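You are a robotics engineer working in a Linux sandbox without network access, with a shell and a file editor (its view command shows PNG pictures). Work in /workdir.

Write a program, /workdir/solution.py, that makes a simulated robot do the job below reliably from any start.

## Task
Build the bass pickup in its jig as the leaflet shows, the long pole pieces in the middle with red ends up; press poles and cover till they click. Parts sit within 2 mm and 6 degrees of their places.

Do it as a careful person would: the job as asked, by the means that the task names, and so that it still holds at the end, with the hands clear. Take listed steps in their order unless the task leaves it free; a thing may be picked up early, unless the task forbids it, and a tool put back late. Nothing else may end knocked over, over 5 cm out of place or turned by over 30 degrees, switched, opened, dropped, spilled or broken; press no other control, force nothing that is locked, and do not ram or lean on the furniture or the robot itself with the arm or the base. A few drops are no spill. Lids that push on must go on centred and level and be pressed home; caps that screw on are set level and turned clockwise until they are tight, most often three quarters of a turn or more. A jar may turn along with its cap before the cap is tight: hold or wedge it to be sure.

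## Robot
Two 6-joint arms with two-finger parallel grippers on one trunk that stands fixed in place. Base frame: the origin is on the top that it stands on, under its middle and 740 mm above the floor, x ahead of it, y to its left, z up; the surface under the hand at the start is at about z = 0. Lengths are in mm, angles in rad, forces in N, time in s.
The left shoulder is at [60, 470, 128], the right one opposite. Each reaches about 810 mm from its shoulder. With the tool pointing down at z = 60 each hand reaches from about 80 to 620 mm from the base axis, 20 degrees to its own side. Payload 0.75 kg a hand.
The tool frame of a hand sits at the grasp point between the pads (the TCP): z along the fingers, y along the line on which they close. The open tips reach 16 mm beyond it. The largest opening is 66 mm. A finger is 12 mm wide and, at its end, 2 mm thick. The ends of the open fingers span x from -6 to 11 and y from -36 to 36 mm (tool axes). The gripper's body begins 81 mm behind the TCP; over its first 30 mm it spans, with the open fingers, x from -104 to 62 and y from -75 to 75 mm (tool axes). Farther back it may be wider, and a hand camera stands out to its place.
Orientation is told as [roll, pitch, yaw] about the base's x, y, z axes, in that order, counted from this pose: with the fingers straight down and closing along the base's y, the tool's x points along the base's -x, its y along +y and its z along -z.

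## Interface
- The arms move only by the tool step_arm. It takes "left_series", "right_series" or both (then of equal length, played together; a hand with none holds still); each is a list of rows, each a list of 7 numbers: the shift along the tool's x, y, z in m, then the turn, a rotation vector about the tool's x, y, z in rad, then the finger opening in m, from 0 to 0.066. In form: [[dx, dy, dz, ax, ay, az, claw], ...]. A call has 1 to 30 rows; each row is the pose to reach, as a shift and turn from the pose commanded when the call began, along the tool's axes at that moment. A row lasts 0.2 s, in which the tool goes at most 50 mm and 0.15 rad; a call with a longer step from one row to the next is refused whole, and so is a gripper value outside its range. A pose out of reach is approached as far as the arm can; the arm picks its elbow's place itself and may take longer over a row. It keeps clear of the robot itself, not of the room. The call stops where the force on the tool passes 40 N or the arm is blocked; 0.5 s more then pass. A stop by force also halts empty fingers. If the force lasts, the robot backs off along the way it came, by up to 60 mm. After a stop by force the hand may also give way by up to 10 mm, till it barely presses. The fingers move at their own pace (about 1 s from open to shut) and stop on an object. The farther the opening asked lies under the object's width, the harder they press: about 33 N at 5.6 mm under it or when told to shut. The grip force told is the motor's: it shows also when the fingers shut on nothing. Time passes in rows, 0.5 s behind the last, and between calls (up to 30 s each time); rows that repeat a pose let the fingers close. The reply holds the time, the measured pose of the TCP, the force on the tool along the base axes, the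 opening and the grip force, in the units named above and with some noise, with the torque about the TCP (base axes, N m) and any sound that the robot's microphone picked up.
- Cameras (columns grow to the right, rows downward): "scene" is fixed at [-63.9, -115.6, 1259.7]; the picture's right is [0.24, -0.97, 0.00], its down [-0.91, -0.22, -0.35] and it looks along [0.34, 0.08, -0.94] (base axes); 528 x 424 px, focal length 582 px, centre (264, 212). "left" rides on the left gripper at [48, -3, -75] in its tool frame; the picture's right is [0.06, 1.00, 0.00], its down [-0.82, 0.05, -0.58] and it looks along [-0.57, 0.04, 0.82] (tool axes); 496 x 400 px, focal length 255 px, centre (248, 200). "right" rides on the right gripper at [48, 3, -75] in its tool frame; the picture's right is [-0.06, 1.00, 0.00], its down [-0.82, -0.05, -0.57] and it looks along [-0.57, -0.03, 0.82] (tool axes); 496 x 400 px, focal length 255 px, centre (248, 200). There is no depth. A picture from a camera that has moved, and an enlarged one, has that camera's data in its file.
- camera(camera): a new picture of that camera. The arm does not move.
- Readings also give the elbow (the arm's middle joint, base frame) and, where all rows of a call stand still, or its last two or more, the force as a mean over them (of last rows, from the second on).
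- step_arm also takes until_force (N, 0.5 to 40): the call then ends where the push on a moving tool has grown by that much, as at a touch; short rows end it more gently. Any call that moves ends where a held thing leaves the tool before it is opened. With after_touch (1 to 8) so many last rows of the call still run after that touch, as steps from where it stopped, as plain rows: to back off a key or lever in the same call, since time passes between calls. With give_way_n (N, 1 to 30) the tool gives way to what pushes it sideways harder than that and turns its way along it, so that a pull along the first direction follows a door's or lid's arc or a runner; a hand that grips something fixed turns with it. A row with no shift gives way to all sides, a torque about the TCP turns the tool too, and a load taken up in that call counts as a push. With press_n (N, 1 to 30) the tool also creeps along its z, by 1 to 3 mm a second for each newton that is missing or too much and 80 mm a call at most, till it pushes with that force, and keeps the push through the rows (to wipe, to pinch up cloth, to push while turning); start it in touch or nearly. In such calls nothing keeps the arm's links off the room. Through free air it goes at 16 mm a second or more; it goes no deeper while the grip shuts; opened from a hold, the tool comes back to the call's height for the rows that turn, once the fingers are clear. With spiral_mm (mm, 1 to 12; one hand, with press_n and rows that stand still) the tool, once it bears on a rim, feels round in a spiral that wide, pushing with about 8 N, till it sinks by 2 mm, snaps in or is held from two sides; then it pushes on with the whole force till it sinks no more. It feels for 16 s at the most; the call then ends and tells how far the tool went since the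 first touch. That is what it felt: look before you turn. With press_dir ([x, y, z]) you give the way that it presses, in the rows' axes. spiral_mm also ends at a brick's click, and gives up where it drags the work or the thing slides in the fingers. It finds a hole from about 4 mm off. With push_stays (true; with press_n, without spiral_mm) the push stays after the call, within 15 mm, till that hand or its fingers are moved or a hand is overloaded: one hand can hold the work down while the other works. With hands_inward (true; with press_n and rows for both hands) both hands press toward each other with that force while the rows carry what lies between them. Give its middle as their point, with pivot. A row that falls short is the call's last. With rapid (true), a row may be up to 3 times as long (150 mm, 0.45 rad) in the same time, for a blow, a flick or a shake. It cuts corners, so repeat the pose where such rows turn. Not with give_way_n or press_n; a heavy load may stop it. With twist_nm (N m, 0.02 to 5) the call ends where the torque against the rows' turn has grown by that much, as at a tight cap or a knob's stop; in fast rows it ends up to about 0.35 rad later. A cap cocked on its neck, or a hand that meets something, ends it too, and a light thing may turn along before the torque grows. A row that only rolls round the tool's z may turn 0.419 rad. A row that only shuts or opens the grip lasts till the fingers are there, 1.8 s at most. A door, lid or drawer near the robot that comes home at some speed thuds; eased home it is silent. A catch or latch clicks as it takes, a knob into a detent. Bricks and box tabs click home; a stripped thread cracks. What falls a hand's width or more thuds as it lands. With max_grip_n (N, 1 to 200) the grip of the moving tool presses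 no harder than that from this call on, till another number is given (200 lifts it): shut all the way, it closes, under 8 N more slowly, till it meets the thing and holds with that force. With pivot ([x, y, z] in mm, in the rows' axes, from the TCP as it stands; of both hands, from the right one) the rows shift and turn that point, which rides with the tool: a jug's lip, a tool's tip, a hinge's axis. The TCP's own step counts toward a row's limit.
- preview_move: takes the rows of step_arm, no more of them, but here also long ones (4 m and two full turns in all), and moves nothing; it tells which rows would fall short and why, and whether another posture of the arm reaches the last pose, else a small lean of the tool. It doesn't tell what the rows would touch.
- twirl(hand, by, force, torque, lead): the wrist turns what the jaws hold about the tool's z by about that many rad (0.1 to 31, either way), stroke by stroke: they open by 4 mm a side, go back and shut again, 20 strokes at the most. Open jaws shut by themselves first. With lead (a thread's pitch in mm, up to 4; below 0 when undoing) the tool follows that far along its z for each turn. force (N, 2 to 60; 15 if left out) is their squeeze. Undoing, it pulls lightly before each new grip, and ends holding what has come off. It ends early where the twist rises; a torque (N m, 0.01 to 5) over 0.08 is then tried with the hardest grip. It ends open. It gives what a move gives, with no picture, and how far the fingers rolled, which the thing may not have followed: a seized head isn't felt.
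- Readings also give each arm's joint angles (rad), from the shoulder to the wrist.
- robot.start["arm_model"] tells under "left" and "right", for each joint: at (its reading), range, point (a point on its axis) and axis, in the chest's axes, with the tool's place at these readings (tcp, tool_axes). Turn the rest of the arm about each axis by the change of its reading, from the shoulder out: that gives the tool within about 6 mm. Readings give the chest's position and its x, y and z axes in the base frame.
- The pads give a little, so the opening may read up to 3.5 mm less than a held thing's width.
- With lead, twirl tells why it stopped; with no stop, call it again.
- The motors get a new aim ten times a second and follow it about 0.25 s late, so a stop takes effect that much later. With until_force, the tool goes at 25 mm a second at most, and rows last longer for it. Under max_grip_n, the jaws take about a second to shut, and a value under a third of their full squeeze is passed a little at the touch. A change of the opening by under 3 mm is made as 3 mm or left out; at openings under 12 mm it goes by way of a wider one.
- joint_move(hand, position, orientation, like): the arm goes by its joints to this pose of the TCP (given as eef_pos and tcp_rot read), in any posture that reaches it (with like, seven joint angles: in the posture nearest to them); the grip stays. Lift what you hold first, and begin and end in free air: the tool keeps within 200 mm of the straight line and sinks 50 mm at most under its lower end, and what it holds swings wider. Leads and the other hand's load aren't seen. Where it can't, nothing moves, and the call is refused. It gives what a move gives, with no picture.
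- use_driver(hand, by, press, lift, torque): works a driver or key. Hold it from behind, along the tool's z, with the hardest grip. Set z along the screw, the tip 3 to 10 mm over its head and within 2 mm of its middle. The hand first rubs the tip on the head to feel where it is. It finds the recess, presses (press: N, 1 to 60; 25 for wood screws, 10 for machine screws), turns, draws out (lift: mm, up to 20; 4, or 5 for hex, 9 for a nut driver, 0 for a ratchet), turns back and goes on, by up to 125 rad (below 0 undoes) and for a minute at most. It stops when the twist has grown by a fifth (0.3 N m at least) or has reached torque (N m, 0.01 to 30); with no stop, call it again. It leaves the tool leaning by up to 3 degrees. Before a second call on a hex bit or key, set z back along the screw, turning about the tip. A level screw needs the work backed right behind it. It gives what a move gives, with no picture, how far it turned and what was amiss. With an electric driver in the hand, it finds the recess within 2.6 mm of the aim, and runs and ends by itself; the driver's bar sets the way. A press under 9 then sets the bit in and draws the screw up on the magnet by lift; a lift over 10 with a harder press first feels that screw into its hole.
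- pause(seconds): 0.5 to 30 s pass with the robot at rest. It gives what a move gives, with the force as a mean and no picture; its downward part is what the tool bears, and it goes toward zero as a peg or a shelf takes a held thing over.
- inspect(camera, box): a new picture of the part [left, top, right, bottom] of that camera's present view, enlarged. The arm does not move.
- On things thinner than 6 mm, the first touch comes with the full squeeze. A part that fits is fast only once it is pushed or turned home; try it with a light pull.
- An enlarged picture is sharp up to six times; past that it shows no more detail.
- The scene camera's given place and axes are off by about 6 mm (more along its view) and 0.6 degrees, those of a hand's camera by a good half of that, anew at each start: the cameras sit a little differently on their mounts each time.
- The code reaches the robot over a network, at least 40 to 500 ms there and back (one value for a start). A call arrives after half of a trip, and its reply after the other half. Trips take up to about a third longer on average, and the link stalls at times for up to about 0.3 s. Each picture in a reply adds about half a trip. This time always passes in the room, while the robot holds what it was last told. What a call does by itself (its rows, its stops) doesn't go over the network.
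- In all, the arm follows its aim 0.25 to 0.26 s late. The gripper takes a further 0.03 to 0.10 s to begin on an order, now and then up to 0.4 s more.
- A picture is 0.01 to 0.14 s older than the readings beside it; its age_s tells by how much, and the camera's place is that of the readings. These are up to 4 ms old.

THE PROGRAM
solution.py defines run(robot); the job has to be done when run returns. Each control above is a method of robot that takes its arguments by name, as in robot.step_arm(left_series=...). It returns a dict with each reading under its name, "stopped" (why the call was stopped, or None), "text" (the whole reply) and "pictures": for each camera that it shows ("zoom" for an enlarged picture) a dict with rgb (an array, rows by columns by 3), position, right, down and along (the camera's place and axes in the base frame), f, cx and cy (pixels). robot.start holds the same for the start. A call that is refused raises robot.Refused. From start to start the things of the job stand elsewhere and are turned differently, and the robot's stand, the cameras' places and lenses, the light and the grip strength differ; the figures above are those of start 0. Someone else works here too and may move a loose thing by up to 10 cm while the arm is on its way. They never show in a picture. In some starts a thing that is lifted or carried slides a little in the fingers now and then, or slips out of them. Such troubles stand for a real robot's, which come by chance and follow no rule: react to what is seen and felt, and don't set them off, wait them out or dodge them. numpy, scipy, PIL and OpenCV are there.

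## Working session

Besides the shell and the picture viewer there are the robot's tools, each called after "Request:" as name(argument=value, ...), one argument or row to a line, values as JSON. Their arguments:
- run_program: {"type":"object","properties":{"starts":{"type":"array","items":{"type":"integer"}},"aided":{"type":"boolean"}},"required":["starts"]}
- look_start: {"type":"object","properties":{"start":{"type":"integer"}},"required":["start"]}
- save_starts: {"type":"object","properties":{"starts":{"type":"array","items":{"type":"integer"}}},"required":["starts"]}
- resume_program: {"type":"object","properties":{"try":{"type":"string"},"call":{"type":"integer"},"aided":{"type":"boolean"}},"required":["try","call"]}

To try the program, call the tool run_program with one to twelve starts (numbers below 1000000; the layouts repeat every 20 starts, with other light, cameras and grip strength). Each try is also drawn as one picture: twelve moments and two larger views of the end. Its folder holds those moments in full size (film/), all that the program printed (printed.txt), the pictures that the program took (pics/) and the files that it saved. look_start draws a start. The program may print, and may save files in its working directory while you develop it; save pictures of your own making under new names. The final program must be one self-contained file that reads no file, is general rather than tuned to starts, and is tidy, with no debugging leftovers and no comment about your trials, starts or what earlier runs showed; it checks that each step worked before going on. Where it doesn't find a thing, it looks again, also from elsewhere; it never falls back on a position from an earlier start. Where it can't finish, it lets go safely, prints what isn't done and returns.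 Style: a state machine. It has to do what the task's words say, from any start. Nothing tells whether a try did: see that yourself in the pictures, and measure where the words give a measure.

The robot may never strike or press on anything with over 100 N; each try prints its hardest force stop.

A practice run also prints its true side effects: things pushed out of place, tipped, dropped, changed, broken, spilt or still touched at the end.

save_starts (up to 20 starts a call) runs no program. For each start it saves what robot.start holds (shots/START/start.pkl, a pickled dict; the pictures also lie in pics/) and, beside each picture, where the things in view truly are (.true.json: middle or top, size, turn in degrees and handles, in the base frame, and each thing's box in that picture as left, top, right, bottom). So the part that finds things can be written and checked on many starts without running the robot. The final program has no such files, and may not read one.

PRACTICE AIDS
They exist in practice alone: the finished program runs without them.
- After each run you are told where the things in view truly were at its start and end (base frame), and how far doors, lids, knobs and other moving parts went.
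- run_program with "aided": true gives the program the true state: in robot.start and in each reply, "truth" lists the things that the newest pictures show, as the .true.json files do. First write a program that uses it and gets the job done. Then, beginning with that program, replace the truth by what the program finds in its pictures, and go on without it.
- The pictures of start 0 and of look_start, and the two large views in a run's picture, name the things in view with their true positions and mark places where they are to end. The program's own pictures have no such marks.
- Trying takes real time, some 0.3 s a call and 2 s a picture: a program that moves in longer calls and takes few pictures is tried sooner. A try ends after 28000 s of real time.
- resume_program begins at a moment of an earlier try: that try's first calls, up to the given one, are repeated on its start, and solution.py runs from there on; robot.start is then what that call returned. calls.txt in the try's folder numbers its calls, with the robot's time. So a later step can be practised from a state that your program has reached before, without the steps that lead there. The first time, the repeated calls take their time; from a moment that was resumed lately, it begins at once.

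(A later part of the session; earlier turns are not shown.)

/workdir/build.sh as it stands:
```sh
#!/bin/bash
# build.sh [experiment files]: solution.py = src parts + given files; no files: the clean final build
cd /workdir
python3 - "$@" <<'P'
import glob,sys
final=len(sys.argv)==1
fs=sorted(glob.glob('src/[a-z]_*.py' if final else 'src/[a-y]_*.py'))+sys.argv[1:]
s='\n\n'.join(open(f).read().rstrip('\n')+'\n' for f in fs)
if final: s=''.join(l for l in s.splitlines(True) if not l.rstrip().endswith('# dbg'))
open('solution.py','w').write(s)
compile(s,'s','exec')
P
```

```bash
cd /workdir && ./build.sh && cp solution.py tmp/final_047.py && cp -r src tmp/src_047 && grep -n "print\|SHOW\|note()\|dbg" solution.py; awk 'length>120' solution.py | wc -l; python3 -c "import solution" && wc solution.py && sed -n 1,390p solution.py
```

```text
1666:                print(f"A {part.name} is down and was pressed firmly, but no click was heard.")
1739:        print(f"Stopped: {trouble}.  Not done: {left}.")
0
 1740 10713 85106 solution.py
"""Builds the bass pickup in its jig: long poles, short poles, coils, cover.

The arms' readings are off by millimetres and degrees, so every step is aimed
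with the hand cameras: known edges (baseplate, mat grid, parts, fingertips) are
fitted to enlarged pictures.  Lengths are in mm, in the robot's base frame.
"""
import re
from copy import copy
from itertools import product

import cv2
import numpy as np
from scipy.spatial.transform import Rotation

UP = np.array([0.0, 0.0, 1.0])
DOWN_POSE = np.diag([-1.0, 1.0, -1.0])

# The kit.  Heights are over the table; the plate's frame has y along its length.
MAT_Z, JIG_Z, FLOOR_Z, PLATE_Z = 12.0, 26.0, 28.0, 32.5
GRID, GRID_PHASE = 20.0, 14.0
HOLE_R, POLE_R, FOOT_R, CHAMFER, CAP = 4.97, 4.74, 3.8, 1.19, 3.76
ROWS, PITCH, PITCHES = (-12.5, 12.5), 19.0, (-28.5, -9.5, 9.5, 28.5)
HOLES = [(x, y) for x in ROWS for y in PITCHES]
# What the board is made up of, from the top down: middle, half size, height.
CLAMPS, JIG = ((0, 0), (26, 66), PLATE_Z), ((0, 0), (44, 74), JIG_Z)
RACK, MAT = ((35, 173), (65, 65), 22.0), ((20, 0), (140, 260), MAT_Z)
BLOCKS = (CLAMPS, JIG, RACK, MAT)
LEAFLET = (192.0, 0.65)  # Its foot's x, and how it leans back.
SURVEY = [(30, 180), (0, 0), (100, -110), (-100, -170), (110, 60), (10, -200), (-100, 60), (-90, 220),
          (130, 200), (-10, -310), (-190, -160), (0, 310), (-190, 80), (-190, -310), (120, -280)]
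YARD = [(-80, 200), (-80, 140), (-80, 80), (-80, 0), (100, 40), (100, -60), (0, -140), (-60, -200), (80, -180)]
# Where a pole is aimed at its first and further tries: across, and toward the hand.
AIMS = [(0, 0.6), (0, 1.1), (0, 0.2), (0.6, 0.6), (-0.6, 0.6), (0, -0.4)]

# Colour directions in which an edge is sought.
LIGHT = np.array([0.33, 0.34, 0.33])
YELLOW = np.array([0.5, 0.5, -1.0])
RED = np.array([1.0, -0.7, -0.3])

# Outline of a fingertip in the tool's axes, y counted from its inner face.
FINGER = np.array([[10.0, 7.69, 3.0], [7.35, 1.59, 16.67], [7.55, -0.03, 16.05],
                   [-2.35, -0.1, 15.95], [-9.69, 1.94, -4.0]])
TIP = np.array([2.6, 0.0, 16.0])
PALM = np.array([[x, y, -81.0] for x in (-104, 62) for y in (-75, -35, 0, 35, 75)])
FREE_VIEW = np.array([-0.22, 0.0, 0.975])
OPEN = 66.0
POLE_GRIP = 13.5
LEANS = (-0.56, 1.06)  # How far the tool can lean close over the mat.
UPRIGHT = 0.3
SEATED = 1.9  # A part that looks less high over its place than this is down.
SAG = 3.0
FREE_LAG, FREE_FORCE = 15.0, 9.0  # The most that friction makes a sinking tool trail and read.
STIFFNESS = np.array([280, 280, 450, 100, 100, 100]) * 1e3  # N mm to the rad
RISING = np.array([0, 0.022, 0.007, -0.002, 0.005, 0])  # How far the joints trail as the tool rises.
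SHOULDER_PLAY = 0.012
BENT_ELBOW = 0.2
STEERING = 0.65


def turn(vector):
    return Rotation.from_rotvec(np.array(vector, float)).as_matrix()


def turn_of(matrix):
    return Rotation.from_matrix(matrix).as_rotvec()


def orthonormal(matrix):
    u, _, v = np.linalg.svd(np.array(matrix, float))
    return u @ v


def unit(vector):
    vector = np.asarray(vector, float)
    return vector / np.maximum(np.linalg.norm(vector, axis=-1, keepdims=True), 1e-12)


def wrap(angle, period=2 * np.pi):
    return (angle + period / 2) % period - period / 2


def heading(vector):
    return float(np.arctan2(vector[1], vector[0]))


def tool_axes(yaw, lean=0.0):
    """Fingers down, the camera looking toward yaw, the tips leaning that way too."""
    return turn(yaw * UP) @ turn([0, -lean, 0]) @ DOWN_POSE


class Pose:
    """A rigid placement: axes R and origin p."""

    def __init__(self, R=None, p=(0, 0, 0)):
        self.R = np.eye(3) if R is None else np.array(R, float)
        self.p = np.array(p, float)

    def __call__(self, points):
        return np.asarray(points, float) @ self.R.T + self.p

    def __matmul__(self, other):
        return Pose(self.R @ other.R, self(other.p))

    def inverse(self):
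        return Pose(self.R.T, -self.R.T @ self.p)

    def shifted(self, shift):
        return Pose(self.R, self.p + shift)

    @property
    def yaw(self):
        return heading(self.R[:, 0])

    @property
    def tilt(self):
        return float(np.arccos(np.clip(self.R[2, 2], -1, 1)))


def level(yaw, p):
    return Pose(turn(yaw * UP), p)


def about(point, vector):
    """A turn about a point."""
    R = turn(vector)
    return Pose(R, point - R @ point)


class View:
    """A picture with the best known pose of its camera."""

    def __init__(self, picture, pose=None):
        self.rgb = np.asarray(picture["rgb"])[..., :3].astype(np.float32)
        self.soft = cv2.GaussianBlur(self.rgb, (0, 0), 1.0)
        self.f = float(picture["f"])
        self.centre = np.array([picture["cx"], picture["cy"]], float) - 0.5
        self.size = np.array(self.rgb.shape[1::-1])
        self.pose = pose or given_pose(picture)
        self.hidden = np.zeros(self.rgb.shape[:2], np.uint8)

    def project(self, points):
        x = (np.asarray(points, float) - self.pose.p) @ self.pose.R
        return self.f * x[..., :2] / np.maximum(x[..., 2:], 1.0) + self.centre

    def rays(self, pixels):
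        pixels = np.asarray(pixels, float)
        x = np.concatenate([(pixels - self.centre) / self.f, np.ones_like(pixels[..., :1])], -1)
        return unit(x @ self.pose.R.T)

    def on_plane(self, pixels, z):
        rays = self.rays(pixels)
        return self.pose.p + rays * (z - self.pose.p[2]) / np.minimum(rays[..., 2:], -1e-3)

    def scale(self, point):
        """Pixels to the mm at that point."""
        return self.f / max(float((point - self.pose.p) @ self.pose.R[:, 2]), 1.0)

    def sample(self, image, pixels, how=cv2.INTER_LINEAR):
        flat = np.clip(np.asarray(pixels, np.float32).reshape(-1, 2), -1e4, 1e4)
        count, width = len(flat), 512
        flat = np.vstack([flat, np.zeros((-count % width or width, 2), np.float32)])
        out = cv2.remap(image, flat.reshape(-1, width, 2), None, how,
                        borderMode=cv2.BORDER_REPLICATE)
        out = out.reshape(len(flat), -1)[:count]
        return out.reshape(np.shape(pixels)[:-1] + image.shape[2:])

    def sees(self, pixels, margin=3):
        inside = np.all((pixels > margin) & (pixels < self.size - 1 - margin), -1)
        return inside & (self.sample(self.hidden, pixels, cv2.INTER_NEAREST) == 0)

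    def hide(self, points, grow=3):
        """Marks the outline of a convex thing as hiding what lies behind it."""
        hull = cv2.convexHull(np.clip(self.project(points), -5e3, 5e3).astype(np.int32))
        cv2.fillConvexPoly(self.hidden, hull, 1)
        if grow:
            cv2.polylines(self.hidden, [hull], True, 1, 2 * int(grow))

    def unmasked(self):
        view = copy(self)
        view.hidden = np.zeros_like(self.hidden)
        return view

    def from_above(self, centre, half, res):
        """The level plane through centre as a map; also where it is seen, and its places."""
        x = centre[0] + np.arange(-half[0], half[0], 1 / res)
        y = centre[1] + np.arange(-half[1], half[1], 1 / res)
        places = np.stack(np.broadcast_arrays(x[None], y[:, None], centre[2]), -1)
        pixels = self.project(places)
        blur = 0.4 * self.scale(np.asarray(centre, float)) / res
        image = cv2.GaussianBlur(self.rgb, (0, 0), float(np.clip(blur, 0.5, 4)))
        return self.sample(image, pixels), self.sees(pixels, 1), places


def given_pose(picture):
    axes = np.array([picture["right"], picture["down"], picture["along"]], float).T
    return Pose(orthonormal(axes), picture["position"])


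def tint(rgb, direction):
    """How far the colour lies that way, whatever the brightness."""
    return np.log(rgb + 10.0) @ direction


def blueness(rgb):
    return np.log(rgb[..., 2] + 10.0) - np.log(rgb[..., 0] + 10.0)


# An edge is an array of samples: place, direction along it, direction across it.

def line(a, b, across, step=2.0):
    a, b = np.array(a, float), np.array(b, float)
    n = max(2, int(np.linalg.norm(b - a) / step))
    places = a + (b - a) * ((np.arange(n) + 0.5) / n)[:, None]
    return np.hstack([places, np.tile(unit(b - a), (n, 1)), np.tile(across, (n, 1))])


def circle(centre, radius, n=24, middle=0.0, span=2 * np.pi):
    a = middle + span * ((np.arange(n) + 0.5) / n - 0.5)
    out = np.stack([np.cos(a), np.sin(a), 0 * a], 1)
    return np.hstack([np.array(centre, float) + radius * out, np.cross(UP, out), out])


def rectangle(a, b, z, corner=1.5, step=2.0):
    sides = [line([s * a, corner - b, z], [s * a, b - corner, z], [s, 0, 0], step) for s in (1, -1)]
    ends = [line([corner - a, s * b, z], [a - corner, s * b, z], [0, s, 0], step) for s in (1, -1)]
    return np.vstack(sides + ends)


def facing(edge, eye):
    """Cosine between each sample's outward direction and the level way to the eye."""
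    return np.sum(unit((eye - edge[:, :3]) * [1, 1, 0]) * edge[:, 6:], 1)


def placed(edge, pose):
    return np.hstack([pose(edge[:, :3]), edge[:, 3:6] @ pose.R.T, edge[:, 6:] @ pose.R.T])


def profiles(view, edge, reach):
    """Colours across each sample of an edge, reach pixels to either side."""
    pixels = view.project(edge[:, :3])
    along = unit(view.project(edge[:, :3] + 0.1 * edge[:, 3:6]) - pixels)
    across = np.stack([-along[:, 1], along[:, 0]], 1)
    outward = view.project(edge[:, :3] + 0.1 * edge[:, 6:]) - pixels
    across *= np.where(np.sum(across * outward, 1) < 0, -1, 1)[:, None]
    row = pixels[:, None] + np.arange(-reach, reach + 1.0)[None, :, None] * across[:, None]
    colours = sum(view.sample(view.soft, row + k * along[:, None]) for k in (-2, 0, 2)) / 3
    return pixels, across, colours


def find_edge(view, edge, colour, reach):
    """Seeks each sample's edge nearby; gives its pixel, normal and strength (0: none).

    colour is the way the colour changes outward, "any" or "grid" (a light line on blue).
    """
    pixels, across, colours = profiles(view, edge, reach + 4)
    light = colours @ LIGHT
    if isinstance(colour, str) and colour == "grid":
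        score = light[:, 3:-3] - np.maximum(light[:, :-6], light[:, 6:])
        score = score * (blueness(colours).min(1) > 0.1)[:, None]
    else:
        change = (colours[:, 4:-2] - colours[:, 2:-4]) / 2
        score = np.linalg.norm(change, axis=2) / 1.7 if isinstance(colour, str) else change @ colour
    steps = np.arange(-reach - 1, reach + 2.0)
    relative = score / (light[:, 3:-3] + 25)
    peak = (score[:, 1:-1] >= score[:, :-2]) & (score[:, 1:-1] >= score[:, 2:])
    near = 1 - 0.5 * (steps[1:-1] / (reach + 1)) ** 2
    k = np.argmax(relative[:, 1:-1] * peak * near, 1) + 1
    i = np.arange(len(k))
    a, b, c = score[i, k - 1], score[i, k], score[i, k + 1]
    offset = steps[k] + np.clip(0.5 * (a - c) / np.minimum(a - 2 * b + c, -1e-6), -0.5, 0.5)
    found = pixels + offset[:, None] * across
    good = peak[i, k - 1] & (relative[i, k] > 0.012) & (b > 0.9) & view.sees(found)
    return found, across, np.where(good, relative[i, k], 0.0)


def fit(views, model, pose, loose, reach, pivot=None, within=1.2):
    """Moves a model's pose till its edges lie on those of the views.

    model(eye) lists (edge, colour) in its own frame as seen from eye.  loose is the
    doubt in the pose: three turns and three shifts, in the model's axes, about pivot.
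    reach is how far edges are sought at first, in mm.  Gives the pose and, for each
    edge, how many of its samples were met within so many pixels and how many were in sight.
    """
    pivot = np.zeros(3) if pivot is None else np.asarray(pivot, float)
    prior = np.diag(1 / np.asarray(loose, float) ** 2)
    start, x = pose, np.zeros(6)
    models = [model(pose.inverse()(view.pose.p)) for view in views]
    scales = [view.scale(pose(pivot)) for view in views]
    rounds = 2 + max(0, int(np.ceil(np.log(max(reach * max(scales), 2) / 2) / np.log(1.6))))
    for k in range(rounds):
        marks = []
        for view, edges, scale in zip(views, models, scales):
            pixels = int(max(2, round(reach * scale / 1.6 ** k)))
            for number, (edge, colour) in enumerate(edges):
                edge = edge[view.sees(view.project(pose(edge[:, :3])))]
                if len(edge):
                    found = find_edge(view, placed(edge, pose), colour, pixels)
                    marks.append((view, number, edge[:, :3], *found, pixels))
        for _ in range(4):
            H, g = prior.copy(), -prior @ x
            for view, _, points, found, across, strength, pixels in marks:
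                miss = np.sum((found - view.project(pose(points))) * across, 1)
                cam = (pose(points) - view.pose.p) @ view.pose.R
                depth = np.maximum(cam[:, 2:], 1.0)
                slope = np.hstack([across, -np.sum(across * cam[:, :2], 1)[:, None] / depth])
                slope = view.f / depth * slope @ view.pose.R.T @ start.R
                J = np.hstack([np.cross((points - pivot) @ turn(x[:3]).T, slope), slope])
                spread = max(0.5, pixels / 4)
                w = np.minimum(strength / 0.04, 1) / (1 + (miss / spread) ** 2) / (2 * spread) ** 2
                H += J.T @ (J * w[:, None])
                g += J.T @ (w * miss)
            x += np.linalg.solve(H, g)
            pose = start @ Pose(turn(x[:3]), pivot + x[3:] - turn(x[:3]) @ pivot)
    tally = np.zeros((len(models[0]), 2), int)
    for view, number, points, found, across, strength, _ in marks:
        miss = np.sum((found - view.project(pose(points))) * across, 1)
        tally[number] += [np.sum((strength > 0) & (np.abs(miss) < within)), len(points)]
    return pose, tally


def at_poses(poses, points):
    return np.einsum("nij,mj->nmi", [pose.R for pose in poses], points) + [pose.p[None] for pose in poses]


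def contrast(a, b):
    return np.minimum(np.linalg.norm(a - b, axis=-1) / ((a + b) @ LIGHT / 2 + 25), 0.25)


def clearness(view, edges, poses, width):
    """For each of many poses, how clearly the colour changes across the edges."""
    edge = np.vstack([edge[::2] for edge, _ in edges])
    pixels = view.project(at_poses(poses, edge[:, :3]))
    along = unit(view.project(at_poses(poses, edge[:, :3] + 0.1 * edge[:, 3:6])) - pixels)
    across = width * along[..., ::-1] * [-1, 1]
    change = contrast(view.sample(view.soft, pixels + across), view.sample(view.soft, pixels - across))
    return np.where(view.sees(pixels), change, 0.08).mean(1)


def likeliest(view, edges, poses):
    return poses[int(np.argmax(clearness(view, edges, poses, 2.0)))]


def share(tally):
    met, sought = np.reshape(tally, (-1, 2)).sum(0)
    return met / max(sought, 1)


def match(image, seen, paint, half, res, count=1, step=6):
    """Best matches of a painted pattern in a map: (score, row, column, yaw) each."""
    image = np.where(seen, image, np.median(image[seen])).astype(np.float32)
    n = int(np.hypot(*half) * res) + 1
    image = cv2.copyMakeBorder(image, n, n, n, n, cv2.BORDER_REPLICATE)
    y, x = np.mgrid[-n:n + 1, -n:n + 1] / res
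    best, yaws = np.full(seen.shape, -1.0), np.zeros(seen.shape)
    for yaw in np.radians(np.arange(0, 180, step)):
        u, v = x * np.cos(yaw) + y * np.sin(yaw), y * np.cos(yaw) - x * np.sin(yaw)
        inside = ((np.abs(u) < half[0]) & (np.abs(v) < half[1])).astype(np.float32)
        pattern = cv2.GaussianBlur(paint(u, v).astype(np.float32), (0, 0), 1.2 * res)
        pattern = (pattern - pattern[inside > 0].mean()) * inside
        total, squares, overlap = (cv2.matchTemplate(a, b, cv2.TM_CCORR) for a, b in (
            (image, inside), (image * image, inside), (image, pattern)))
        spread = np.maximum(squares - total ** 2 / inside.sum(), 0) + 0.03 ** 2 * inside.sum()
        score = overlap / np.sqrt(spread * np.sum(pattern ** 2))
        yaws[score > best] = yaw
        best = np.maximum(best, score)
    best[~seen] = -1
    found = []
    for _ in range(count):
        row, column = np.unravel_index(np.argmax(best), best.shape)
        found.append((float(best[row, column]), row, column, yaws[row, column]))
        cv2.circle(best, (int(column), int(row)), int(min(half) * res * 1.2), -1, -1)
    return found


def spots(u, v, places, radius):
    return np.any([np.hypot(u - x, v - y) < radius for x, y in places], 0)


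def box(u, v, a, b):
    return (np.abs(u) < a) & (np.abs(v) < b)


def finger_edges(gap):
    outer, corner, near, far, root = FINGER
    edges = []
    for s in (1, -1):
        side = lambda point: (point + [0, gap / 2, 0]) * [1, s, 1]
        edges += [line(side(outer), side(corner + 0.08 * (outer - corner)), UP, 0.7),
                  line(side(near + 0.08 * (far - near)), side(far + 0.08 * (near - far)),
                       [0, -s, 0], 0.7),
```

```bash
cd /workdir && sed -n 390,870p solution.py
```

```text
                       [0, -s, 0], 0.7),
                  line(side(far + 0.08 * (root - far)), side(root), [0, -s, 0], 1.0)]
    return np.vstack(edges)


def finger_bodies(gap):
    """Points whose hull covers each finger as its own camera sees it."""
    outer, corner, _, far, root = FINGER
    points = np.vstack([FINGER, corner + 3 * (outer - corner), far + 3.2 * (root - far),
                        [[14, 60, -24], [-20, 60, -45], [14, 38, -6]]])
    return [(points + [0, gap / 2, 0]) * [1, s, 1] for s in (1, -1)]


def camera_error(view, gap):
    """What moves the hand camera from its given to its true place; the view is in tool axes."""
    edge = finger_edges(gap)
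    light = np.log(view.soft @ LIGHT + 10).astype(np.float32)
    steps = np.meshgrid(np.arange(-12, 12.1, 0.6), np.arange(-12, 12.1, 0.6), np.arange(-14, 14.1, 1.4))
    shifts = np.stack(steps, -1).reshape(-1, 1, 3) @ view.pose.R.T
    outer, inner = (view.sample(light, view.project(edge[::4, :3] + s * edge[::4, 6:] + shifts))
                    for s in (0.7, -0.7))
    shift = shifts[np.argmax(np.clip(outer - inner, -0.3, 0.3).mean(1)), 0]
    pose, tally = fit([view], lambda eye: [(edge, LIGHT)], Pose(p=shift), [0.008] * 3 + [5] * 3, 1.0, TIP)
    return pose.inverse(), share(tally)


def paint_plate(u, v):
    brass = (box(u, v, 28, 48) & ~box(u, v, 25, 45)) | (box(u, v, 12, 58) & ~box(u, v, 25, 45))
    return 1.0 * (brass | spots(u, v, HOLES, 4.6)) - 0.8 * ~box(u, v, 44, 74)


def plate_edges(eye, empty=HOLES):
    top, foot = rectangle(24.92, 44.9, PLATE_Z), rectangle(24.92, 44.9, FLOOR_Z)
    near = facing(top, eye) > 0
    sides = np.vstack([top[~near], foot[near]])
    rims = [np.zeros((0, 9))]
    for x, y in empty:
        rim, floor = circle([x, y, PLATE_Z], HOLE_R), circle([x, y, FLOOR_Z], HOLE_R)
        if eye[2] - PLATE_Z > 0.62 * np.hypot(eye[0] - x, eye[1] - y):
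            rims += [rim[facing(rim, eye) > 0.45], floor[facing(floor, eye) < -0.6]]
    return [(sides, YELLOW), (np.vstack(rims), -YELLOW)]


def grid_lines(axis, around, half):
    """The mat's lines that cross one axis of the plate's frame, near a point."""
    edges = []
    first = np.ceil((around[axis] - half - GRID_PHASE) / GRID) * GRID + GRID_PHASE
    for at in np.arange(first, around[axis] + half, GRID):
        ends = np.full((2, 3), MAT_Z)
        ends[:, axis], ends[:, 1 - axis] = at, around[1 - axis] + np.array([-half, half])
        edge = line(*ends, np.eye(3)[axis], 4.0)
        edges.append(edge[np.abs(wrap(edge[:, 1 - axis] - GRID_PHASE, GRID)) > 2])
    return np.vstack(edges)


def on_mat(view, edge, pose):
    """The samples of an edge that show in blue surroundings."""
    pixels = view.project(pose(edge[:, :3]))
    blue = cv2.erode((blueness(view.soft) > 0.12).astype(np.uint8), np.ones((7, 7), np.uint8))
    return edge[view.sees(pixels) & (view.sample(blue, pixels, cv2.INTER_NEAREST) > 0)]


def grid_phase(view, board, around, half=70.0):
    """Where the mat's lines lie in the board's axes as this view tells."""
    steps = np.arange(-half, half, 0.5)
    points = np.stack(np.broadcast_arrays(around[0] + steps[None], around[1] + steps[:, None], MAT_Z), -1)
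    pixels = view.project(board(points))
    colours = view.sample(view.soft, pixels)
    blue = ((blueness(colours) > 0.12) & view.sees(pixels)).astype(np.uint8)
    blue = cv2.erode(blue, np.ones((13, 13), np.uint8))
    light = np.log(colours @ LIGHT + 10).astype(np.float32)
    ridges = np.clip(light - cv2.blur(light, (11, 11)), 0, 0.1) * blue
    phase = []
    for axis in (0, 1):
        folded = ridges.sum(axis).reshape(-1, int(2 * GRID)).sum(0)
        folded = folded / (blue.sum(axis).reshape(-1, int(2 * GRID)).sum(0) + 50)
        folded = sum(np.roll(folded, k) for k in range(-2, 3))
        phase.append((around[axis] - half + 0.5 * np.argmax(folded)) % GRID)
    return np.array(phase)


def fit_board(view, board, landmarks, around, half, tilt, reach, least=0.2):
    """The board's pose as the baseplate and the mat round a point tell it, or None."""
    grid = [(on_mat(view, grid_lines(axis, around, half), board), "grid") for axis in (0, 1)]
    pose, tally = fit([view], lambda eye: landmarks(eye) + grid, board, [tilt] * 3 + [4, 4, 6], reach, around)
    plate = tally[:-2].sum(0)
    both_ways = all(share([plate, lines]) > 0.5 and plate[0] + lines[0] > 24 for lines in tally[-2:])
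    good = both_ways and share(tally) > 0.6 and (plate[1] < 80 or share(plate) > least)
    return pose if good else None


def track_board(view, board, landmarks):
    """The board's pose, from a guess that is off by less than half a square of the mat, or None."""
    spot = view.size * [0.5, 0.3]
    around = board.inverse()(view.on_plane(spot if view.rays(spot)[2] < -0.5 else spot * [1, 0], MAT_Z))
    pose = fit_board(view, board, landmarks, around, 130, 0.03, 3.0)
    if pose is None:
        guess = board @ Pose(p=[*wrap(grid_phase(view, board, around) - GRID_PHASE, GRID), 0])
        pose = fit_board(view, guess, landmarks, around, 130, 0.03, 4.5)
    close = pose is not None and np.abs(board.inverse()(pose(around)) - around)[:2].max() < GRID / 2
    return pose if close else None


def find_board(view, around, landmarks):
    """The board's pose, with its baseplate anywhere near a place, or None."""
    res, middle = 0.7, PLATE_Z * UP
    image, seen, places = view.from_above([around[0], around[1], PLATE_Z - 2], (200, 260), res)
    if seen.sum() < 5000:
        return None
    for score, row, column, yaw in match(tint(image, YELLOW), seen, paint_plate, (50, 80), res, 2):
        if score > 0.35:
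            pose = level(wrap(yaw, np.pi), places[row, column] * [1, 1, 0])
            pose = fit([view], landmarks, pose, [0.05] * 3 + [8, 8, 15], 4.0, middle)[0]
            for half in (85, 150):
                pose = pose and fit_board(view, pose, landmarks, middle, half, 0.08, 3.5, 0.5)
            if pose is not None:
                return pose
    return None


class Pole:
    """A pole piece.  Its origin is under its foot, z along it."""

    width, half, stroke, zoom = 2 * POLE_R, (POLE_R, POLE_R), PLATE_Z - FLOOR_Z, 4.5
    clearances, entry, usual_spot = (8.0, 4.5, 2.0), (2.2, 3.2), (30, 180)

    def __init__(self, name, height, flat, red, bloom):
        """bloom is how much nearer than it is its bright end makes it look."""
        self.name, self.height, self.flat, self.red, self.bloom = name, height, flat, red, bloom
        self.top = height * UP
        self.body = np.vstack([circle(z * UP, POLE_R, 12)[:, :3] for z in (0, height)])

    def end(self, z, outward, eye):
        """The near and the far rim of one end, as far as an eye sees them."""
        slope = outward * (eye[2] - z) / max(np.hypot(*eye[:2]), 1e-3)
        flat = self.flat if outward > 0 else FOOT_R
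        rim = (z * UP, flat) if slope > -0.7 else ((z - outward * CHAMFER) * UP, POLE_R)
        far = circle(z * UP, flat, 16, heading(eye) + np.pi, 1.7 if slope < 1.2 else 3.4)
        return circle(*rim, 22, heading(eye), 2.4), far if slope > 0.3 else far[:0]

    def edges(self, eye, lowest=0.0):
        """What an eye sees of it from that height up: its top, collar, sides and foot."""
        toward, away = heading(eye), max(np.hypot(*eye[:2]), 1e-3)
        near, far = self.end(self.height, 1, eye)
        collar = circle(self.top - (CAP if self.red else CHAMFER) * UP, POLE_R - 0.03, 24, toward, 2.4)
        collar[:, 6:] = 0.3 * collar[:, 6:] - UP
        outs = [turn((toward + s * np.arccos(min(POLE_R / away, 1.0))) * UP)[:, 0] for s in (1, -1)]
        sides = [line(POLE_R * out + (lowest + 2) * UP, POLE_R * out + self.top - 4 * UP, out, 0.7)
                 for out in outs]
        foot = np.vstack(self.end(0.0, -1, eye))
        if eye[2] < 0.4 * away + self.height:
            foot = np.vstack([foot, circle(CHAMFER * UP, POLE_R - 0.03, 12, toward, 2.4)])
            caps = [line(*(POLE_R * out + self.top - z * UP for z in (CAP, CHAMFER)), out, 0.16) for out in outs]
            collar = np.vstack([collar] + caps * self.red)
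        return [(near, "any"), (far, "any"), (collar, -RED if self.red else "any"),
                (np.vstack(sides), "any"), (foot[:0] if lowest else foot, "any")]

    def fitted(self, view, guess, loose, reach, lowest=0.0):
        pose, tally = fit([view], lambda eye: self.edges(eye, lowest), guess, loose, reach, self.top)
        if loose[-1] > 1:
            pose = pose.shifted(self.bloom * unit(pose(self.top) - view.pose.p))
        return pose, tally

    def in_hand(self, view, start, closing, rock=0.2, lowest=0.0):
        """Its pose between the fingers, or None.  There it can only slide and rock."""
        eye, axis = start.inverse()(view.pose.p), start.R.T @ closing
        ray = unit(eye - self.top)
        rocked = [about(self.top, a * axis) for a in np.arange(-rock, rock + 0.01, 0.025)]
        best, met = None, 0.0
        for depth in (0, -4, 4):
            tries = [start @ pose.shifted(b * np.cross(axis, ray) + c * axis + depth * ray) for pose in rocked
                     for b in np.arange(-4 - 8 * rock, 4 + 8 * rock, 0.35) for c in (-0.7, 0, 0.7)]
            pose = likeliest(view, self.edges(eye, lowest), tries)
            pose, tally = self.fitted(view, pose, [0.03, 0.03, 1e-4, 3, 3, 3], 0.6, lowest)
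            if share(tally) > met and (share(tally[:2]) > 0.7 if lowest else tally[-1, 0] >= 8):
                best, met = pose, share(tally)
            if met > 0.85:
                break
        return best if met > (0.7 if lowest else 0.65) else None

    def upright(self, view, foot, doubt, lowest, loose):
        """How well it fits, and its pose, upright with its foot near a place.  loose: in tilt, aside, in height."""
        steps = np.arange(-doubt, doubt + 0.1, 0.35)
        tries = [Pose(p=foot + [x, y, 0]) for x in steps for y in steps]
        pose = likeliest(view, self.edges(view.pose.p - foot, lowest), tries)
        tilt, aside, up = loose
        pose, tally = self.fitted(view, pose, [tilt, tilt, 1e-4, aside, aside, up], 0.6, lowest)
        return share(tally[:3]) * (tally[:3, 0].sum() >= 30 and is_red(view, pose(self.top)) == self.red), pose

    def standing(self, view, base, doubt, rise=0.3):
        """Its pose where it stands near a place, or None.  A plain pole on its head shows a wider end."""
        met, pose = self.upright(view, base, doubt, 10.0, (0.003, 2.0, rise))
        if not self.red and met < 0.8:
            upturned = Pole(self.name, self.height, FOOT_R, False, self.bloom)
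            better, other = upturned.upright(view, base, doubt, 10.0, (0.003, 2.0, rise))
            if better > max(met + 0.15, 0.8):
                return other @ about(self.top / 2, [0, np.pi, 0])
        return pose if met > 0.7 else None

    def laid(self, middle, along, toward=UP):
        """Its pose when it lies with its top toward along."""
        across = unit(np.cross(along, toward))
        return Pose(np.array([np.cross(across, along), across, along]).T, middle - along * self.height / 2)

    def clearest(self, view, pose, shifts):
        """A score and the pose, at the one of some shifts at which it shows best."""
        tries = [pose.shifted(shift) for shift in shifts]
        scores = clearness(view, self.edges(pose.inverse()(view.pose.p)), tries, 0.7 * view.scale(pose.p))
        caps = view.sample(view.soft, view.project(at_poses(tries, [[POLE_R, 0, self.height - 2.2]])))
        scores += 0.05 * ((tint(caps[:, 0], RED) > 0.55) == self.red)
        return scores.max(), tries[np.argmax(scores)]

    def lying(self, view, middle, doubt):
        """Its pose, lying or leaning with its middle near a point and at that height, or None."""
        shifts = [(x, y, 0) for x, y in product(np.arange(-doubt, doubt + 0.1, 1.2), repeat=2)]
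        levels = [self.clearest(view, self.laid(middle, turn(yaw * UP)[:, 0], view.pose.p - middle), shifts)
                  for yaw in np.arange(0, np.pi * (1 + self.red), 0.12)]
        fits = [self.pitched(view, flat, most)
                for _, flat in sorted(levels, key=lambda scored: -scored[0])[:5] for most in (0.0, 1.0)]
        met, pose = max(fits, key=lambda fitted: fitted[0] - 0.1 * min(4 * abs(fitted[1].R[2, 2]), 1))
        along = unit(pose.R[:, 2] * [1, 1, abs(pose.R[2, 2]) > 0.25])
        along = along if self.red or along[2] >= 0 else -along
        return self.laid(view.on_plane(view.project(pose(self.top / 2)), middle[2]), along) if met > 0.7 else None

    def pitched(self, view, flat, most):
        """How well it fits, and its pose, pitched that much at most along the line of a level pose."""
        shifts = [a * flat.R[:, 2] + b * flat.R[:, 1] for a in np.arange(-7, 7.1, 0.5) for b in (0, -0.6, 0.6)]
        pose = max((self.clearest(view, flat @ about(self.top / 2, [0, pitch, 0]), shifts)
                    for pitch in np.arange(-most, most + 0.01, 0.1)), key=lambda scored: scored[0])[1]
        for reach in (0.7 + 0.8 * most, 0.7):
            pose, tally = fit([view], self.edges, pose, [0.15, 0.01 + 0.09 * most, 1e-4, 0.4, 3, 3], reach,
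                              self.top / 2, 0.4 * view.scale(pose.p))
        heights = (-2, 2.5, self.height / 2, self.height - 2.2, self.height + 2 - 4 * self.red)
        reds = [is_red(view, pose([POLE_R, 0, z])) for z in heights]
        clear = min(share(tally[k]) for k in (0, 3, 4)) > 0.55 and reds == [False] * 3 + [self.red] * 2
        return share(tally) * clear, pose

    def near(self, view, guess):
        """Its pose where it rests near a guess, or None.  A lying plain pole doesn't show which end is its top."""
        middle = guess(self.top / 2)
        doubt = 0.19 * view.size[0] / view.scale(middle)
        if on_end(guess):
            return self.standing(view, middle - self.top / 2, doubt, 3.0)
        pose = self.lying(view, middle, doubt + 1)
        if pose is None or self.red or pose.R[:, 2] @ guess.R[:, 2] > 0:
            return pose
        return self.laid(pose(self.top / 2), -pose.R[:, 2])

    def sightings(self, view, board, around):
        """Places at which something like it shows in a wide view, the nearest to a point first."""
        points = [first_ground(board.inverse(), view, pixel, POLE_R) for pixel in small_things(view, self.red)]
        points = [board(point) for point in points if point[0] < LEAFLET[0]]
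        return sorted(points, key=lambda point: np.linalg.norm(point - around))[:12]

    def close_up(self, hand, board, point):
        """Its pose, standing or lying, in an enlarged picture of a sighting, or None."""
        view = hand.look(point, 6)
        pixel = view.project(point)
        for height, without in product((self.height - 1, self.height / 2), (RACK, None)):
            spot = first_ground(board.inverse(), view, pixel, height, without)
            pose = self.standing(view, board(spot) - height * UP, 4.5)
            if pose is not None:
                return pose
        pose = self.lying(view, point, 13.2)
        if pose is None:
            return None
        middle = pose(self.top / 2)
        ends = [(pose(z * UP), np.hypot(*pose.R[:2, 2]) * POLE_R) for z in (2, self.height / 2, self.height - 2)]
        rise = max(first_ground(board.inverse(), view, view.project(end), above)[2] - end[2] for end, above in ends)
        return pose.shifted(view.on_plane(view.project(middle), middle[2] + rise) - middle)

    def in_place(self, view, home):
        """Its pose at or over its place in the jig, or None."""
        for rise in (0.0, self.stroke):
            met, pose = self.upright(view, home(rise * UP), 1.5, 12.0, (0.02, 2.0, 2.0))
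            if met > 0.7:
                return pose
        return None


class Slab:
    """A coil or the cover: a block with holes.  Its origin is under its middle, y along it."""

    clearances, zoom = (5.0, 3.0, 1.5), 1.0

    def __init__(self, name, size, corner, lip, holes, hole_r, light, stroke, entry, bite, usual_spot):
        self.name, self.corner, self.lip, self.holes, self.hole_r = name, corner, lip, holes, hole_r
        self.light, self.stroke, self.entry, self.bite = light, stroke, entry, bite
        self.usual_spot = usual_spot
        self.width, self.length, self.height = size
        self.half, self.top = (self.width / 2, self.length / 2), self.height * UP
        self.body = np.array([[x, y, z] for x in (0.5, -0.5) for y in (0.5, -0.5) for z in (0, 1)]) * size

    def edges(self, eye):
        """The far side of its top, its near side, and the near rims of its holes."""
        top, lower = (rectangle(*self.half, self.height - z, self.corner, 1.0) for z in (0, self.lip))
        near = facing(top, eye) > 0
        rims = np.vstack([circle([x, y, self.height], self.hole_r) for x, y in self.holes])
        sides = np.vstack([lower[near]] + [top[near]] * (self.lip > 5))
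        return [(top[~near], "any"), (sides, "any"), (rims[facing(rims, eye) > -0.2], "any")]

    def outline(self, u, v):
        return box(v, u, *self.half)

    def paint(self, u, v):
        return self.outline(u, v) & ~spots(v, u, self.holes, self.hole_r)

    def fitted(self, view, guess, loose, reaches=()):
        """Its pose from a guess, or None.  The near side, with its many edges, is fitted last."""
        for reach in reaches:
            guess = fit([view], lambda eye: self.edges(eye)[::2], guess, loose, reach, self.top)[0]
        guess = self.likeliest(view, [guess @ Pose(p=[0, y, 0]) for y in (0, PITCH, -PITCH)])
        pose, tally = fit([view], self.edges, guess, loose, 1.2, self.top)
        clear = share(tally[:2]) > 0.65 and share(tally[2]) > 0.7 and tally[::2, 0].min() >= 15
        return pose if clear else None

    def evenness(self, view, poses):
        """For each of many poses, how well its top shows as an even face with other colours all round."""
        rims = np.vstack([circle([x, y, self.height], self.hole_r, 10) for x, y in self.holes])
        edge = np.vstack([rectangle(*self.half, self.height, self.corner, 7.0), rims * np.repeat([1, 1, -1], 3)])
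        pixels = view.project(at_poses(poses, np.vstack([edge[:, :3] + s * edge[:, 6:] for s in (1.6, -1.2, -3.4)])))
        outer, inner, deep = np.split(view.sample(view.soft, pixels), 3, axis=1)
        score = contrast(outer, inner) - contrast(inner, deep)
        return np.where(view.sees(pixels[:, :len(edge)]), score, 0.06).sum(1)

    def likeliest(self, view, poses):
        return poses[int(np.argmax(self.evenness(view, poses)))]

    def tumbled(self, view, guess):
        """Its pose where it rests askew on something, seen about where a level guess is, or None."""
        def edges(eye):
            bottom = rectangle(*self.half, 0.0, self.corner, 1.0)
            return self.edges(eye) + [(bottom[facing(bottom, eye) > 0.1], "any")]

        middle, along = guess(self.top), guess.R[:, 1]
        ray, steps = unit(view.pose.p - middle), np.arange(-9, 9.1, 1.8)
        shifts = [guess.R @ [x, y + PITCH * k, 0] for x in steps for y in steps for k in (0, 1, -1)]
        starts = []
        for roll, pitch in product(np.arange(-0.75, 0.8, 0.25), (0, 0.3, -0.3)):
            rolled = about(middle, roll * along) @ guess
            turned = [about(middle, pitch * unit(np.cross(along, ray)) + yaw * ray) @ rolled
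                      for yaw in (0, 0.06, -0.06)]
            pose = self.likeliest(view, [pose.shifted(shift) for pose in turned for shift in shifts])
            starts.append(self.likeliest(view, [pose.shifted(depth * ray) for depth in np.arange(-24, 25, 6)]))
        fits = []
        for k in np.argsort(-self.evenness(view, starts))[:8]:
            pose = starts[k]
            for reach in (2.5, 1.2):
                pose, tally = fit([view], edges, pose, [0.2, 0.2, 0.1, 6, 6, 15], reach, self.top)
            fits.append((share(tally) * (min(share(tally[:2]), share(tally[2])) > 0.6), pose))
        met, pose = max(fits, key=lambda fitted: fitted[0])
        return pose if met > 0.65 else None

    def in_hand(self, view, start, closing, rock=0.2):
        """Its pose between the fingers, or None.  There it can only slide and rock."""
        loose = [0.1, 0.004, 0.02, 1.5, 3, 3]
        tries = [start @ about(self.top, [a, 0, 0]).shifted([0, y, z]) for a in np.arange(-rock, rock + 0.01, 0.04)
                 for y in np.arange(-40 * rock, 40 * rock + 0.1, 1.0) for z in np.arange(-6, 6.1, 1.5)]
        return self.fitted(view, self.likeliest(view, tries), loose, [1.8]) or self.fitted(view, start, loose)

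    def near(self, view, guess):
        """Its pose where it rests near a guess, or None."""
        roll, steps = 0.1 if self.lip > 5 else 0.03, np.arange(-15, 15.1, 1.5)
        for rock in ([0, 0], [0.2, 0], [-0.2, 0], [0, 2 * roll], [0, -2 * roll]):
            tries = [(guess @ about(self.top, [*rock, yaw])).shifted([x, y, 0])
                     for yaw in (0, 0.06, -0.06) for x in steps for y in steps]
            pose = self.fitted(view, self.likeliest(view, tries), [0.1, roll, 0.1, 6, 6, 6], (3.5, 2.2))
            if pose is not None:
                return pose
        return None

    def matches(self, view, middle, floor, half, count):
        """Level poses on a floor at which its outline or its holes show, each with a score."""
        image, seen, places = view.from_above([*middle[:2], floor + self.height], half, 0.6)
        if seen.sum() < 3000:
            return []
        whole = (brightness(image), self.paint, 5) if self.light else (dullness(image), self.outline, 5)
        return [(score, level(yaw + np.pi / 2, places[row, column] - self.top))
                for shade, paint, margin in (whole, (brightness(image), self.paint, -4))
                for score, row, column, yaw in match(shade, seen, paint, np.add(self.half[::-1], margin), 0.6, count)]

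    def sightings(self, view, board, around):
        """Level poses at which it shows in a wide view, on the mat or on the poles; the likeliest first."""
        found = self.matches(view, around, MAT_Z, (260, 260), 3) + self.matches(view, board.p, 45.0, (80, 100), 2)
        found = [(score, pose) for score, pose in found if score > 0.5 and board.inverse()(pose.p)[0] < LEAFLET[0]]
        return [pose for _, pose in sorted(found, key=lambda hit: np.hypot(*(hit[1].p - around)[:2]) / 400 - hit[0])]

    def close_up(self, hand, board, guess):
        """Its pose in an enlarged picture of a sighting, or None."""
        view = hand.look(guess(self.top), 3.2)
        pose = self.near(view, guess) or self.tumbled(view, guess)
        return pose if pose is not None and -12 < pose.p[2] < 66 and pose.tilt < 0.9 else None

    def in_place(self, view, home):
        """Its pose at or over its place in the jig, or None.  The red ends have to show through its holes."""
        outline = lambda eye: [(self.edges(eye)[0][0], -LIGHT if self.light else LIGHT)]
        fits = [fit([view], outline, home.shifted(rise * UP), [0.03, 0.01, 0.005, 0.2, 0.2, 3], 1.2, self.top)
                for rise in np.arange(0, self.stroke + 2, 3.0)]
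        pose, tally = max(fits, key=lambda fitted: share(fitted[1]))
        face = view.project(pose([[x * self.width, y, self.height] for x in (-0.36, 0.36) for y in (-19, 0, 19)]))
        light = np.median(brightness(view.sample(view.soft, face))) > np.median(brightness(view.soft))
        ends = [home([x, y, FLOOR_Z + LONG.height - home.p[2]]) for x, y in self.holes if abs(y) < PITCH]
        threaded = np.mean([is_red(view, end) for end in ends]) >= 0.5
        return pose if share(tally) > 0.55 and tally[0, 0] > 50 and light == self.light and threaded else None


def brightness(rgb):
    return np.log(rgb @ LIGHT + 10).astype(np.float32)


def dullness(rgb):
    """High where the colour is a dark neutral."""
    return np.exp(-((blueness(rgb) + 0.05) / 0.3) ** 2) * np.clip((170 - rgb @ LIGHT) / 50, 0, 1)


def is_red(view, point):
    return bool(tint(view.sample(view.soft, view.project(point)), RED) > 0.55)


def on_end(pose):
    return abs(pose.R[2, 2]) > np.cos(UPRIGHT)


def beside(block, points):
    """How far points of the board's frame are from a block, seen from above (inside: under 0)."""
    return np.max(np.abs(np.asarray(points)[..., :2] - block[0]) - block[1], -1)


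def first_ground(to_board, view, pixel, above, without=None):
    """The point in the board's frame at which a pixel's ray is that far above what lies under it."""
    for block in BLOCKS:
        point = to_board(view.on_plane(pixel, block[2] + above))
        if block is not without and beside(block, point) < 0:
            return point
    return to_board(view.on_plane(pixel, above))


def patches(view, mask, least):
    """The pole-sized patches of a mask, no narrower than least: middle, pixels and surroundings of each."""
    scale = view.scale(view.on_plane(view.size * [0.5, 0.25], MAT_Z))
    square = lambda side: np.ones((side, side), np.uint8)
    mask = cv2.morphologyEx(np.uint8(mask & (view.hidden == 0)), cv2.MORPH_OPEN, square(int(least * scale) + 1))
    count, labels, stats, middles = cv2.connectedComponentsWithStats(mask)
    for k in range(1, count):
        size = stats[k, 2:] / view.scale(view.on_plane(middles[k], MAT_Z)) ** np.array([1, 1, 2])
        if 4 * least < size[2] < 440 and size[:2].max() < 40 and view.rays(middles[k])[2] < -0.5:
            inside = np.uint8(labels == k)
            yield middles[k], inside > 0, cv2.dilate(inside, square(9)) > cv2.dilate(inside, square(5))


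def small_things(view, red):
    """Pixels at which something small, either red or of steel, stands out from its surroundings."""
    colours = np.log(view.soft + 10)
    off = colours - cv2.medianBlur(np.uint8(45 * colours), 37) / 45
    odd = np.linalg.norm([0.8 * off @ LIGHT, 1.3 * off @ YELLOW, off @ RED], axis=0)
    masks = [(off @ RED > 0.5, 2.0)] if red else [(off @ LIGHT > 0.3, 3.0), (odd > 0.5, 4.0), (odd > 0.28, 4.0)]
    pixels = []
    for middle, inside, around in (patch for mask in masks for patch in patches(view, *mask)):
        yellow, reddest = np.percentile(colours[inside] @ YELLOW, [20, 80]), np.percentile(colours[inside] @ RED, 90)
        steel = yellow[0] < 0.2 and yellow[1] > -0.15 and reddest < 0.65 and (off[inside] @ LIGHT).max() > -0.3
        apart = np.percentile(np.linalg.norm(colours[around] - np.median(colours[inside], 0), axis=1), 10) > 0.16
        if apart and (reddest > 0.72 if red else steel) and all(np.hypot(*middle - other) > 10 for other in pixels):
            pixels.append(middle)
    return pixels


LONG = Pole("long pole", 26.0, flat=3.68, red=True, bloom=0.2)
SHORT = Pole("short pole", 22.0, flat=3.58, red=False, bloom=0.7)
COIL = Slab("coil", (23.85, 85.2, 12.0), corner=5.0, lip=1.1, holes=[(0.0, y) for y in PITCHES], hole_r=5.03,
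            light=True, stroke=21.5, entry=(7.0, 12.5), bite=6.5, usual_spot=(100, -110))
COVER = Slab("cover", (56.0, 96.0, 19.0), corner=1.5, lip=19.0, holes=HOLES, hole_r=5.17,
             light=False, stroke=16.5, entry=(9.0, 14.5), bite=11.0, usual_spot=(-100, -170))

# The leaflet's steps: each part with its place in the baseplate's frame.
PLAN = ([(LONG, (x, y, FLOOR_Z)) for y in (-9.5, 9.5) for x in ROWS[::-1]]
        + [(SHORT, (x, y, FLOOR_Z)) for y in (-28.5, 28.5) for x in ROWS[::-1]]
        + [(COIL, (x, 0.0, PLATE_Z)) for x in ROWS[::-1]] + [(COVER, (0.0, 0.0, FLOOR_Z))])


class Chain:
    """An arm's kinematics, from the model that the robot gives."""
```

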